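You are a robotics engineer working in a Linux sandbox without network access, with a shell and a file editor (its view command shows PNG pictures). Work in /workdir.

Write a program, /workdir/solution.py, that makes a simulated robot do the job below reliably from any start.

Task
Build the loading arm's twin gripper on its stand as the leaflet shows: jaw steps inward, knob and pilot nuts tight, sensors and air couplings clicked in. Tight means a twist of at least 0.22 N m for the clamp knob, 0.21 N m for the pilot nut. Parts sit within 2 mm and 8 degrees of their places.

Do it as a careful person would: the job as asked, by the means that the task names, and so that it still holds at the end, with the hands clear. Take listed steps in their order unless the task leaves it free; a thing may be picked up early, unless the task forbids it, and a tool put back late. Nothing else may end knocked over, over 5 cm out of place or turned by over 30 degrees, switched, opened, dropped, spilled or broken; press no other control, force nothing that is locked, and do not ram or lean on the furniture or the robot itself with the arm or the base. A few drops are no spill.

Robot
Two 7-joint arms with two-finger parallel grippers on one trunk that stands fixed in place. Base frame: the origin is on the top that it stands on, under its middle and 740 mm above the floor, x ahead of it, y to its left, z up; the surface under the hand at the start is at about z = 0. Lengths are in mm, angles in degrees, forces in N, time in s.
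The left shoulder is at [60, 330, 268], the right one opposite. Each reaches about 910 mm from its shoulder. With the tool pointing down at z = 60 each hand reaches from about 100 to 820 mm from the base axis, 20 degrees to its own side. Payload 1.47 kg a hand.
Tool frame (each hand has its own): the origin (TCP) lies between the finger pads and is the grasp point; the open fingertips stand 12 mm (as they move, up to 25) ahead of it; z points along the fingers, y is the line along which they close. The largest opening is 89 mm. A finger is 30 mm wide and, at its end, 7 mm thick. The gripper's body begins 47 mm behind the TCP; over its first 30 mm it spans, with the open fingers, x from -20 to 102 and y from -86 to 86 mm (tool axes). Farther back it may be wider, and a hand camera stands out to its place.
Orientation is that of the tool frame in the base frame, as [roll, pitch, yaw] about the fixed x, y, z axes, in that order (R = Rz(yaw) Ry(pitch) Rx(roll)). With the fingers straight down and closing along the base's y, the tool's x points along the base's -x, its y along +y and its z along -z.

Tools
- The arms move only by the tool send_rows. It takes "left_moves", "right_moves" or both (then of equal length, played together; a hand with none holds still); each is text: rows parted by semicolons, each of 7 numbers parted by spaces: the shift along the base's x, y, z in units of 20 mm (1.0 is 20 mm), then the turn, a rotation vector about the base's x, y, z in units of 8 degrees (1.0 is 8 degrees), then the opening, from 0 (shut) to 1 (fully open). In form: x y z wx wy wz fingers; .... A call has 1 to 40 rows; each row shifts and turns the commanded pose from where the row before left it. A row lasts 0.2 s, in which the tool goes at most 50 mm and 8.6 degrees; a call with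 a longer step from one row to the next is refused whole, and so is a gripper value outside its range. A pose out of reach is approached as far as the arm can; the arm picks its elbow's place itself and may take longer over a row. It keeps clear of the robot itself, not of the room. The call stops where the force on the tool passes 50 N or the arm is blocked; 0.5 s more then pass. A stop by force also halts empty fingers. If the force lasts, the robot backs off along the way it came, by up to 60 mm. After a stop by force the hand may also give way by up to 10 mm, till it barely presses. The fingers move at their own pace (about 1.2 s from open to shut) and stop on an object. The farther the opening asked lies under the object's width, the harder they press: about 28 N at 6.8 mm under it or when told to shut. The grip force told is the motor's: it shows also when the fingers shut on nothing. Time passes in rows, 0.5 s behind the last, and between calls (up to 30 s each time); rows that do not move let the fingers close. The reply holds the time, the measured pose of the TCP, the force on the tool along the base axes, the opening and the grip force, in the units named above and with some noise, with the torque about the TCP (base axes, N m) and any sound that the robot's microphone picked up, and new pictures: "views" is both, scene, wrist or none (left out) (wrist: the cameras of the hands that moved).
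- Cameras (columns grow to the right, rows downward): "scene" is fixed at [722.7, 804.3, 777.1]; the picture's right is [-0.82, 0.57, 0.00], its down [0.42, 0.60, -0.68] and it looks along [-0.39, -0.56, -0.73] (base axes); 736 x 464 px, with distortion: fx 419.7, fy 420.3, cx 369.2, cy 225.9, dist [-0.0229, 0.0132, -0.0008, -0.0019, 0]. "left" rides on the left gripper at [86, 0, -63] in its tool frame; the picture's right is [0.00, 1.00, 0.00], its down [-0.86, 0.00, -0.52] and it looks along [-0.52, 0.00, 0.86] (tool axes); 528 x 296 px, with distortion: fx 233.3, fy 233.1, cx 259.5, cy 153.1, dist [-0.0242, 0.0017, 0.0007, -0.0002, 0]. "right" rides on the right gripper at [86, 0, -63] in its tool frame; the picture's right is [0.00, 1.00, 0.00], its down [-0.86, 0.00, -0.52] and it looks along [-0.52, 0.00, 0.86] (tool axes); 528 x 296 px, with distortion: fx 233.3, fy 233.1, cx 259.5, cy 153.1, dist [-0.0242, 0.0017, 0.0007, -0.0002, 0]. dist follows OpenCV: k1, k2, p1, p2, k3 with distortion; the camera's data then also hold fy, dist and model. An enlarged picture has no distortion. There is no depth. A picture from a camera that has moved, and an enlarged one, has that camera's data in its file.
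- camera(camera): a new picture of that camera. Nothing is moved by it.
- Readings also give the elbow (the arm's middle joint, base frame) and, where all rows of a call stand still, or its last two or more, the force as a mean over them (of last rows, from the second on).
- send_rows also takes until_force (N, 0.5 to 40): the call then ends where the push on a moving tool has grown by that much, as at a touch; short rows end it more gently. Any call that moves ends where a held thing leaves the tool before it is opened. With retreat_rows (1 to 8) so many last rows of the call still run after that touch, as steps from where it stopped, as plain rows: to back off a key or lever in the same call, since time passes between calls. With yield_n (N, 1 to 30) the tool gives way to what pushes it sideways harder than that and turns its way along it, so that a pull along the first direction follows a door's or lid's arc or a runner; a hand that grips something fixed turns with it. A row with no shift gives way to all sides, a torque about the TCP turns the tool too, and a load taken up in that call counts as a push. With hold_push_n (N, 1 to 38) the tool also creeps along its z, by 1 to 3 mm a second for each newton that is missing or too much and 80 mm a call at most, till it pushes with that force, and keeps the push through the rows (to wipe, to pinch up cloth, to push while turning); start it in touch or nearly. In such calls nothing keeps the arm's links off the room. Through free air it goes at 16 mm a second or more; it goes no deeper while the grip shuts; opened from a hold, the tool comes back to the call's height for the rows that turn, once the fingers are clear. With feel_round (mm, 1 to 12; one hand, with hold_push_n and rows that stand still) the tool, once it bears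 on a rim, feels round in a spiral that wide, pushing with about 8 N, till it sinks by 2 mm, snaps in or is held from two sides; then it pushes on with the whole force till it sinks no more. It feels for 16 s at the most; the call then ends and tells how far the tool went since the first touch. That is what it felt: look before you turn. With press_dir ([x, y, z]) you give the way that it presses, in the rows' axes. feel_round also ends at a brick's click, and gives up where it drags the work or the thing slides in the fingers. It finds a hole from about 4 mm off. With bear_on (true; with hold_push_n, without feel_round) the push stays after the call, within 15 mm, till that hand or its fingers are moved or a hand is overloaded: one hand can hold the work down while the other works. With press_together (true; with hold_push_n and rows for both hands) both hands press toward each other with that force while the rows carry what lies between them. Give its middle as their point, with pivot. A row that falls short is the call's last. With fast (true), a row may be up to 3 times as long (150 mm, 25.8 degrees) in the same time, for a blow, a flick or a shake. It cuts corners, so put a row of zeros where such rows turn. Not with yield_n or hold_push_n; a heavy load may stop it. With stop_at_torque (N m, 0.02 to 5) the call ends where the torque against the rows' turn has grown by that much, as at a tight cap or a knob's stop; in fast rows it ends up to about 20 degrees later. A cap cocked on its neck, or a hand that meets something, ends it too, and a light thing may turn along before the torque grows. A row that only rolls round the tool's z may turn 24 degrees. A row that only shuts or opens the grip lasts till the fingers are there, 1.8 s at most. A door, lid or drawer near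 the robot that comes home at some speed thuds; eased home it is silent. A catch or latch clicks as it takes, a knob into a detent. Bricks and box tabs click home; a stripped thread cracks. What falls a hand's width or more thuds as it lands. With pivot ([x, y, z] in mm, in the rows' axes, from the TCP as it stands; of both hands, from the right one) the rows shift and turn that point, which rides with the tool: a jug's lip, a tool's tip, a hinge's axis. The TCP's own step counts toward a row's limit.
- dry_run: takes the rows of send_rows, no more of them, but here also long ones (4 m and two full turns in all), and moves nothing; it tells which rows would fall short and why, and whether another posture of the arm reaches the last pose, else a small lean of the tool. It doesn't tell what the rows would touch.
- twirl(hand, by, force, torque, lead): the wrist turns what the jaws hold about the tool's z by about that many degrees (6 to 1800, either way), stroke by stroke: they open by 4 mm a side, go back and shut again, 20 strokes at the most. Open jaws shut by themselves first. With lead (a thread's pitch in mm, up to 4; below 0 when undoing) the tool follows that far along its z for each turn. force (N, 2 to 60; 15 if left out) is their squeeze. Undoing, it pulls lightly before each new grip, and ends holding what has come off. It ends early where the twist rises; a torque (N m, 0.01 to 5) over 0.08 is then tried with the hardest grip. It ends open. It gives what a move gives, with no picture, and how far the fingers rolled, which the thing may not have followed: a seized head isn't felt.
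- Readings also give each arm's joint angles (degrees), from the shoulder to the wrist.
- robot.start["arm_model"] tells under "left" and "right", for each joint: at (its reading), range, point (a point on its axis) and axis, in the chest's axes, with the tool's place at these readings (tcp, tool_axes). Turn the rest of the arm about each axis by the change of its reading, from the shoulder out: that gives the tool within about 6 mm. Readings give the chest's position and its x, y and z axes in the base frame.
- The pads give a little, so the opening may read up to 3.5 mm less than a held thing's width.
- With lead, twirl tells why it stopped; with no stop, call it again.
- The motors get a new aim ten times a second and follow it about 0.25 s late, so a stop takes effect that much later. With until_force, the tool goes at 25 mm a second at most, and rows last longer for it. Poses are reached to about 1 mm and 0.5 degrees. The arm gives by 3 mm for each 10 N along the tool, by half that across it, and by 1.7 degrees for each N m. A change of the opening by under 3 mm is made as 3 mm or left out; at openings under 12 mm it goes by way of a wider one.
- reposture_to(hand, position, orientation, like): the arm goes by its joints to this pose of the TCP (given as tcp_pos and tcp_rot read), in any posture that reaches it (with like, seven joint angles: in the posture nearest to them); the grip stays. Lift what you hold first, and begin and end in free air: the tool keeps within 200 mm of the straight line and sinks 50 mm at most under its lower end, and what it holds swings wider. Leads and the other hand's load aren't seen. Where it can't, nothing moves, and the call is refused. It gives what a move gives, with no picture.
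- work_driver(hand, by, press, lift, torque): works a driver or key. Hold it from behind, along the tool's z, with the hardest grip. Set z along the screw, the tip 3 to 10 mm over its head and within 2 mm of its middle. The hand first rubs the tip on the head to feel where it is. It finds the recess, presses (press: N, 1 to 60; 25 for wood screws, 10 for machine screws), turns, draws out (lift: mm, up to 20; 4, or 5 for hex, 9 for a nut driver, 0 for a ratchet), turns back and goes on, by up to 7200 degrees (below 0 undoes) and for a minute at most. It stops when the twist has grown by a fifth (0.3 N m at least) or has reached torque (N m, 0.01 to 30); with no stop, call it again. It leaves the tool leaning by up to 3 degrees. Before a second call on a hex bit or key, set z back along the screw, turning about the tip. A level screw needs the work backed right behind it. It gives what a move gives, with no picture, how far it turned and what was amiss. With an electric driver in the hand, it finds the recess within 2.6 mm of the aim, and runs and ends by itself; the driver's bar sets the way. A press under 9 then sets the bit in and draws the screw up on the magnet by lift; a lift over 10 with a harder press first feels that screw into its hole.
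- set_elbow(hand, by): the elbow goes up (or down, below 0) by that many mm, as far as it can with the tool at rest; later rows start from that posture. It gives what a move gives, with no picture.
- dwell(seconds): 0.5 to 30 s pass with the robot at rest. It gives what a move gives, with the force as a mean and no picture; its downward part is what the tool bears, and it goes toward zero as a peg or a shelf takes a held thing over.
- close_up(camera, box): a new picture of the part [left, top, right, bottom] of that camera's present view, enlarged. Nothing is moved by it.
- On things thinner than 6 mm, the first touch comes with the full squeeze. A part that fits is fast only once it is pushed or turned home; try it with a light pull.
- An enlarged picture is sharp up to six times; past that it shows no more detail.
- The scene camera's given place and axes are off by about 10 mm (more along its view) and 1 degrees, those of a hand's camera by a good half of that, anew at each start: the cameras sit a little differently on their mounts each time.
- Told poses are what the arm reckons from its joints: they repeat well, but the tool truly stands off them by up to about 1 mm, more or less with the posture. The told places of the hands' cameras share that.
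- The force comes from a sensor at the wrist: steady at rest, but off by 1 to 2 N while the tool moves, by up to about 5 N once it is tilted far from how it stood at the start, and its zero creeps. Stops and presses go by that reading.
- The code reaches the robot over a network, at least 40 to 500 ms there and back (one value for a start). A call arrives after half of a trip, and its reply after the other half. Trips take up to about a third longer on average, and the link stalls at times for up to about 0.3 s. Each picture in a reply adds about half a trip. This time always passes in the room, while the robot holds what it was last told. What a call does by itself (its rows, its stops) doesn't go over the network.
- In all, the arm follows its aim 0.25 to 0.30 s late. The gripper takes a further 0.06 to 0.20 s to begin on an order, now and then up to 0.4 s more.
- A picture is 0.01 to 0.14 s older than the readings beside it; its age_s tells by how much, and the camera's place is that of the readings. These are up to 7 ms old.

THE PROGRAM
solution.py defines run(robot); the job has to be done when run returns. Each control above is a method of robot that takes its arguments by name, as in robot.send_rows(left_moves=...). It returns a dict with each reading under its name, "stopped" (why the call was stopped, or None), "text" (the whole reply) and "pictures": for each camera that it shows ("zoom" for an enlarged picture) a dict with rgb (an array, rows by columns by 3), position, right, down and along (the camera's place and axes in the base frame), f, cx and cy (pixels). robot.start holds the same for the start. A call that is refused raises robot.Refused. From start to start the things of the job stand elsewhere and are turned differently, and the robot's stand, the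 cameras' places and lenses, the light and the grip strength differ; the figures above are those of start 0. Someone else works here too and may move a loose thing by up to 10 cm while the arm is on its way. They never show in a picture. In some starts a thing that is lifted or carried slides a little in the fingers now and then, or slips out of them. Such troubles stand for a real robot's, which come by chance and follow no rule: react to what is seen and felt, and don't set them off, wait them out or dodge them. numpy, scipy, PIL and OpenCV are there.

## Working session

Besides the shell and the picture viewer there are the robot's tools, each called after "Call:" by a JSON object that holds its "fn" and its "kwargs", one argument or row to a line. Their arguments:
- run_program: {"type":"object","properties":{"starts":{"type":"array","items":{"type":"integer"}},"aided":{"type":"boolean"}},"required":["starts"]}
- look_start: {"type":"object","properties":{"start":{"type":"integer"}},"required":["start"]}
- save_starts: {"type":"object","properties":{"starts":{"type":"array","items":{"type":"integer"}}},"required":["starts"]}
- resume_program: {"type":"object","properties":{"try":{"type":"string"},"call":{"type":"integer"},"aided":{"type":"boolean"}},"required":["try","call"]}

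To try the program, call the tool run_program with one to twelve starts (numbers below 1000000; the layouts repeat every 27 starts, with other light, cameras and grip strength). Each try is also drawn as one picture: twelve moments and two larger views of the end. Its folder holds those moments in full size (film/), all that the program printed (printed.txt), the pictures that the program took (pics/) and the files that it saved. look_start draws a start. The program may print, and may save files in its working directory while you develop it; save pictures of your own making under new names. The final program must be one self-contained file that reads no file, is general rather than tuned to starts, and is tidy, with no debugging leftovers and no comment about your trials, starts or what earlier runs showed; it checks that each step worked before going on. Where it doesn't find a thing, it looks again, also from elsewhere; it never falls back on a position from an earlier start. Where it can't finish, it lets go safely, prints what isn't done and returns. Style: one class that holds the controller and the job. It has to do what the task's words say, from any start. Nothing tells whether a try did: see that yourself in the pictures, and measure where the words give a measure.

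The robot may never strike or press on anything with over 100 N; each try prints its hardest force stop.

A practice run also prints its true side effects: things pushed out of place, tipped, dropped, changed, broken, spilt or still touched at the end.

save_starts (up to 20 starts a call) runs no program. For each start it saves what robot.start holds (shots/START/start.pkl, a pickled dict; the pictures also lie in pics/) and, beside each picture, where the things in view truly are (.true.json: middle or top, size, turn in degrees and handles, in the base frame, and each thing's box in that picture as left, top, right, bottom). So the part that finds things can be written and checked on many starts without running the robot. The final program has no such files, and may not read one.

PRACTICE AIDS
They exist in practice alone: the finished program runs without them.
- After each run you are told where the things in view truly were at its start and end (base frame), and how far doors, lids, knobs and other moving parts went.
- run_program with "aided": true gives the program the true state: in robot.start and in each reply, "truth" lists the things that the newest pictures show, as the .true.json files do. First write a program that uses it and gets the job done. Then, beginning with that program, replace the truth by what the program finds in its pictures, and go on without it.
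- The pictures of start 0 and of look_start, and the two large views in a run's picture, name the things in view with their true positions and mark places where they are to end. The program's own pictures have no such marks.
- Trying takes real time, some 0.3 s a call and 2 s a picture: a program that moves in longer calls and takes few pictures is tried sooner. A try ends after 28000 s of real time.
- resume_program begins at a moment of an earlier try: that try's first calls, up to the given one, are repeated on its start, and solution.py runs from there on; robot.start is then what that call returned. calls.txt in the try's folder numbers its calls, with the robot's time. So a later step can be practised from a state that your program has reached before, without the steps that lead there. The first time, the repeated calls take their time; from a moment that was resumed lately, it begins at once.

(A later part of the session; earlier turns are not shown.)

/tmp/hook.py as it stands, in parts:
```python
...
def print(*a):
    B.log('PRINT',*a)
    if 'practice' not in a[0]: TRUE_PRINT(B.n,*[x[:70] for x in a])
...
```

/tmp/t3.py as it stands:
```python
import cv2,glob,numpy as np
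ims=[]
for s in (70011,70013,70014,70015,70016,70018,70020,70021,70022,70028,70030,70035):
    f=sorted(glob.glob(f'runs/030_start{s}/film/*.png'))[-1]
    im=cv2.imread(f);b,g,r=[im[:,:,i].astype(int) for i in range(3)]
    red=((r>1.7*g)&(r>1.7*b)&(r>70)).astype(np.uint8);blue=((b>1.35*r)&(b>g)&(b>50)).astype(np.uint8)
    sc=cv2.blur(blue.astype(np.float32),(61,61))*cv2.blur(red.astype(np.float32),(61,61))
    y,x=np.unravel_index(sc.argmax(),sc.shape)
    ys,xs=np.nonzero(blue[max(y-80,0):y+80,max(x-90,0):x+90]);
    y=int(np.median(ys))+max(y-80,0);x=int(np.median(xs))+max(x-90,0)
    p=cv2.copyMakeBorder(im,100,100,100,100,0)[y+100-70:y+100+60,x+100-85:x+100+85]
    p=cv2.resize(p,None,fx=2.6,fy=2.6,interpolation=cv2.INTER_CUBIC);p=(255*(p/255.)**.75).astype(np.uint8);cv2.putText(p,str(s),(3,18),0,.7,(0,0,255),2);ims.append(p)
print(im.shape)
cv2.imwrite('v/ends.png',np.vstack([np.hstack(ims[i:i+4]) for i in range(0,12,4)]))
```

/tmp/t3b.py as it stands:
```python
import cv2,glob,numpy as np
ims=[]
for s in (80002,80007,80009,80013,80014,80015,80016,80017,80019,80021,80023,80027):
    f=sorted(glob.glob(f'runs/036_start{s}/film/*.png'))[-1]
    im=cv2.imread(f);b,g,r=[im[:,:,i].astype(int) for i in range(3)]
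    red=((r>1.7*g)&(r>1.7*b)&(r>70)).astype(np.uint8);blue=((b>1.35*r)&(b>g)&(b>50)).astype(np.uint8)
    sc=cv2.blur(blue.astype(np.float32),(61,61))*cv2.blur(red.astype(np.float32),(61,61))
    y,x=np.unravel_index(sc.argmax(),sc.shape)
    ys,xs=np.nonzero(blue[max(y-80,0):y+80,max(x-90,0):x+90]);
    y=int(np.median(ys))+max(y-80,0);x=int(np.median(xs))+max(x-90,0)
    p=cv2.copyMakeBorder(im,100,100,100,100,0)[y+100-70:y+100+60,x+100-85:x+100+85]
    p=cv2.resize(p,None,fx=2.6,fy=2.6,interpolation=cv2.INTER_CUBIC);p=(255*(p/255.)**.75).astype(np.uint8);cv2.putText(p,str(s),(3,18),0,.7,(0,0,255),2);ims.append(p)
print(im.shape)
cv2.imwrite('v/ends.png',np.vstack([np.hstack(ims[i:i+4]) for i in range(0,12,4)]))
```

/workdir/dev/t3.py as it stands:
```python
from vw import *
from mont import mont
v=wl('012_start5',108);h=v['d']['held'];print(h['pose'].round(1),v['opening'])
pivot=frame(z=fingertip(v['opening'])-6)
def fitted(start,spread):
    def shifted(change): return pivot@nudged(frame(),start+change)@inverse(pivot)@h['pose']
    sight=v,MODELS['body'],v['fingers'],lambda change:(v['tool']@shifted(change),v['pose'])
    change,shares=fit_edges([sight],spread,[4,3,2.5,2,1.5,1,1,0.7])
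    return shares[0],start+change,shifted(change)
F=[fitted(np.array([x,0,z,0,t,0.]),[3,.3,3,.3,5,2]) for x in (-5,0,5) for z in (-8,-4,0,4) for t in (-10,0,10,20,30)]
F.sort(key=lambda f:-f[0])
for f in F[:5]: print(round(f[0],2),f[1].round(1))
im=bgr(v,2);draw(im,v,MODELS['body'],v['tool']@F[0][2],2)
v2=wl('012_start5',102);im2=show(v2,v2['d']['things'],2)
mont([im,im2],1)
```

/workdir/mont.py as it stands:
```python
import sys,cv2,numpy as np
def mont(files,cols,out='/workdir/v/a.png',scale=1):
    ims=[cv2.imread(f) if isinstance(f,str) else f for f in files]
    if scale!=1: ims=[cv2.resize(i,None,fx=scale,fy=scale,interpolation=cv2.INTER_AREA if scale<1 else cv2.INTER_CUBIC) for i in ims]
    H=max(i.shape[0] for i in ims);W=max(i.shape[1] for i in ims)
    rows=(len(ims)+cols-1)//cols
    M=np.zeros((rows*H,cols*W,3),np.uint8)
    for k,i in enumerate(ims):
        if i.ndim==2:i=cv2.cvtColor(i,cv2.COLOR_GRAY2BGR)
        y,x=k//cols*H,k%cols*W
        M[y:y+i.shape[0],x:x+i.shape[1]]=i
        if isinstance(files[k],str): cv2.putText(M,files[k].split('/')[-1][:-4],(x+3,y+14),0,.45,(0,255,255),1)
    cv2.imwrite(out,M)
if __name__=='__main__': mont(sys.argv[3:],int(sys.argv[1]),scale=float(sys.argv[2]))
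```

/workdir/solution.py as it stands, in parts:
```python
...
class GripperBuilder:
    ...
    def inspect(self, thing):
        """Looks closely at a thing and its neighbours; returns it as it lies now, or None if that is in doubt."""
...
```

```bash
cd /workdir && sed -e 's/runs\/030_/runs\/036_/' -e 's/^for s in (.*):/for s in (80002,80007,80009,80013,80014,80015,80016,80017,80019,80021,80023,80027):/' /tmp/t3.py > /tmp/t3b.py && timeout 40 ./py /tmp/t3b.py; cat runs/036_*/printed.txt | sort | uniq -c | sort -rn | cut -c1-90; grep -l "slipped" runs/036_*/printed.txt | wc -l
```

```text
(400, 640, 3)
     10 The twin gripper is built.
     10 Setback: the jaw slipped out of the fingers.
     10 Setback: no jaw is found that can be taken.
      9 Setback: no bar is found that can be taken.
      4 Setback: the sensor slipped out of the fingers.
      4 Setback: the sensor has slid in the fingers.
      3 Setback: the sensor cannot be set down as planned.
      3 Setback: the piston slipped out of the fingers.
      3 Setback: the bar slipped out of the fingers.
      2 Setback: the jaw has slid in the fingers.
      2 Setback: the coupling slipped out of the fingers.
      1 Setback: the nut slipped out of the fingers.
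      1 Setback: the knob slipped out of the fingers.
      1 Setback: the jaw stands proud of its seat.
      1 Setback: the fingers do not get round the knob as planned.
      1 Setback: the fingers do not get round the cover as planned.
      1 Setback: the fingers do not get round the body as planned.
      1 Setback: the cover slipped out of the fingers.
      1 Setback: the coupling has not clicked in.
      1 Not fitted: jaw, cover, cover, nut, nut, coupling, coupling, sensor, sensor.
      1 Not fitted: bar, knob, body, body, piston, piston, jaw, jaw, jaw, jaw, jaw, jaw, c
7
```

View /workdir/v/ends.png

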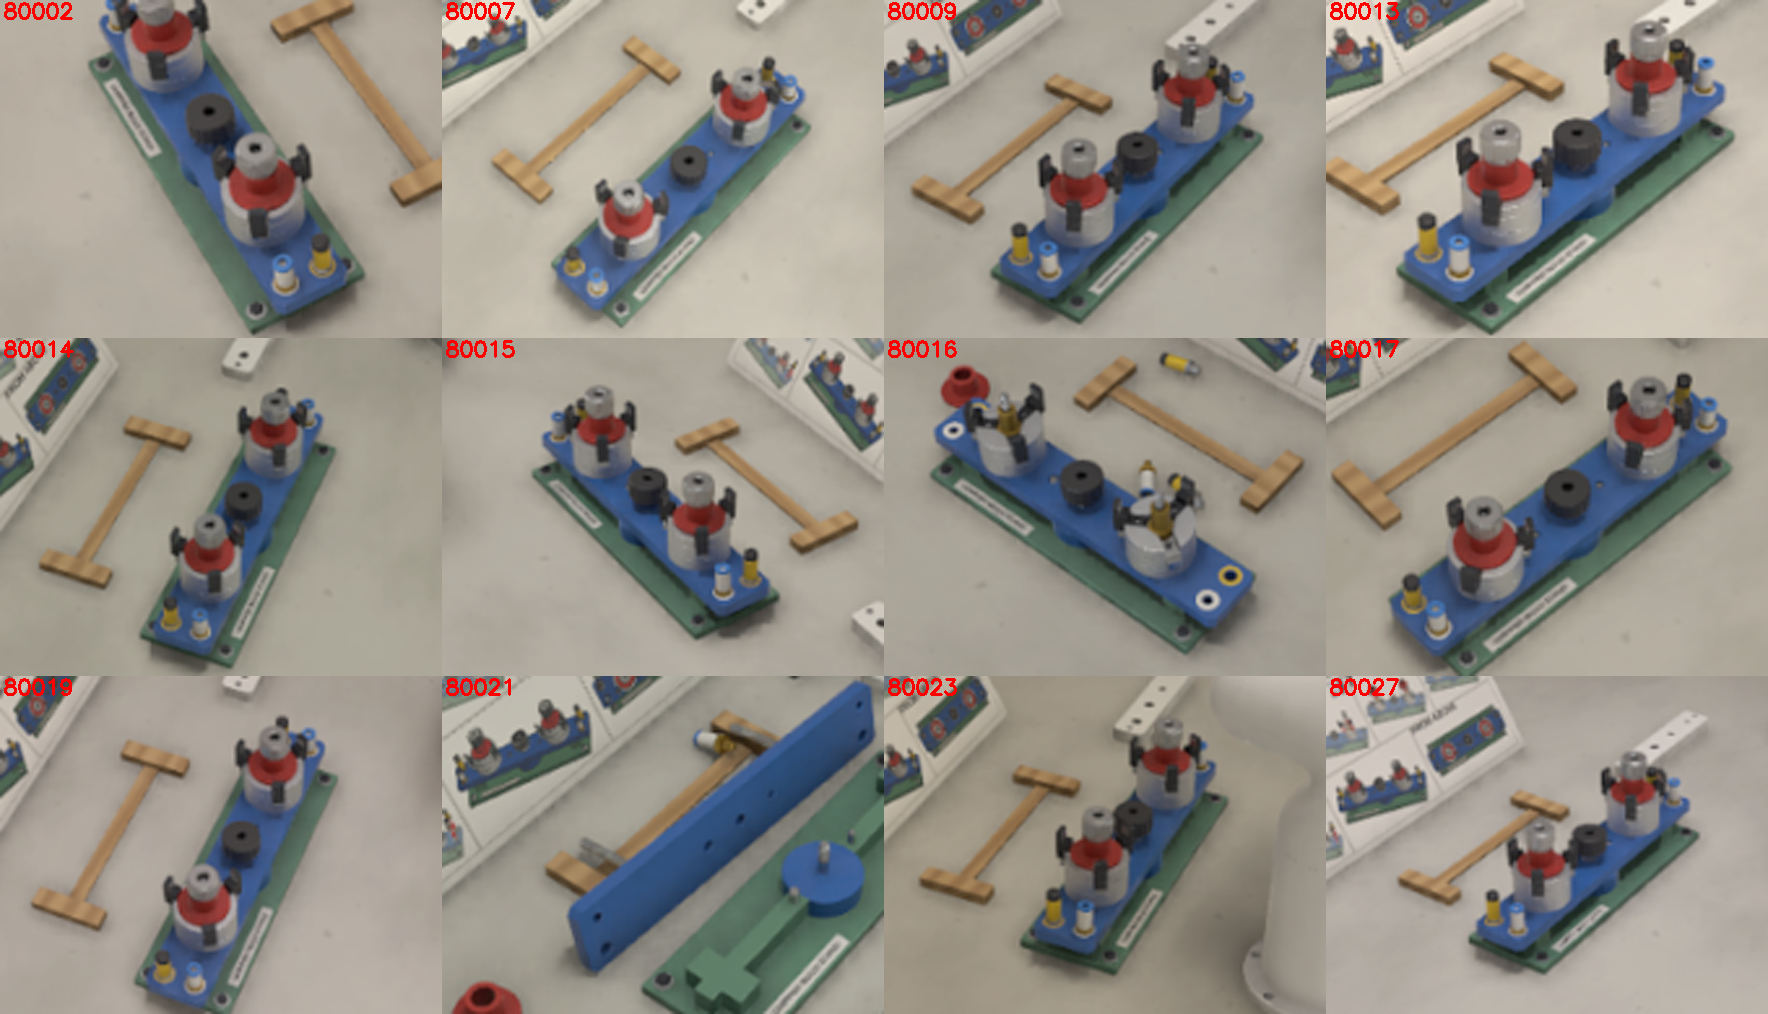

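```bash
cd /workdir && ./py -c "
import solution,inspect
print(inspect.signature(solution.run), [n for n,c in vars(solution).items() if inspect.isclass(c) and c.__module__=='solution'])"; grep -n "open(\|pickle\|truth\|imwrite\|class Dev\|^import\|^from" solution.py; cp solution.py solution_final.py
```

```text
(robot) ['Setback', 'GripperBuilder']
7:import functools
8:import itertools
9:import re
11:import cv2
12:import numpy as np
13:from scipy.spatial.transform import Rotation
```

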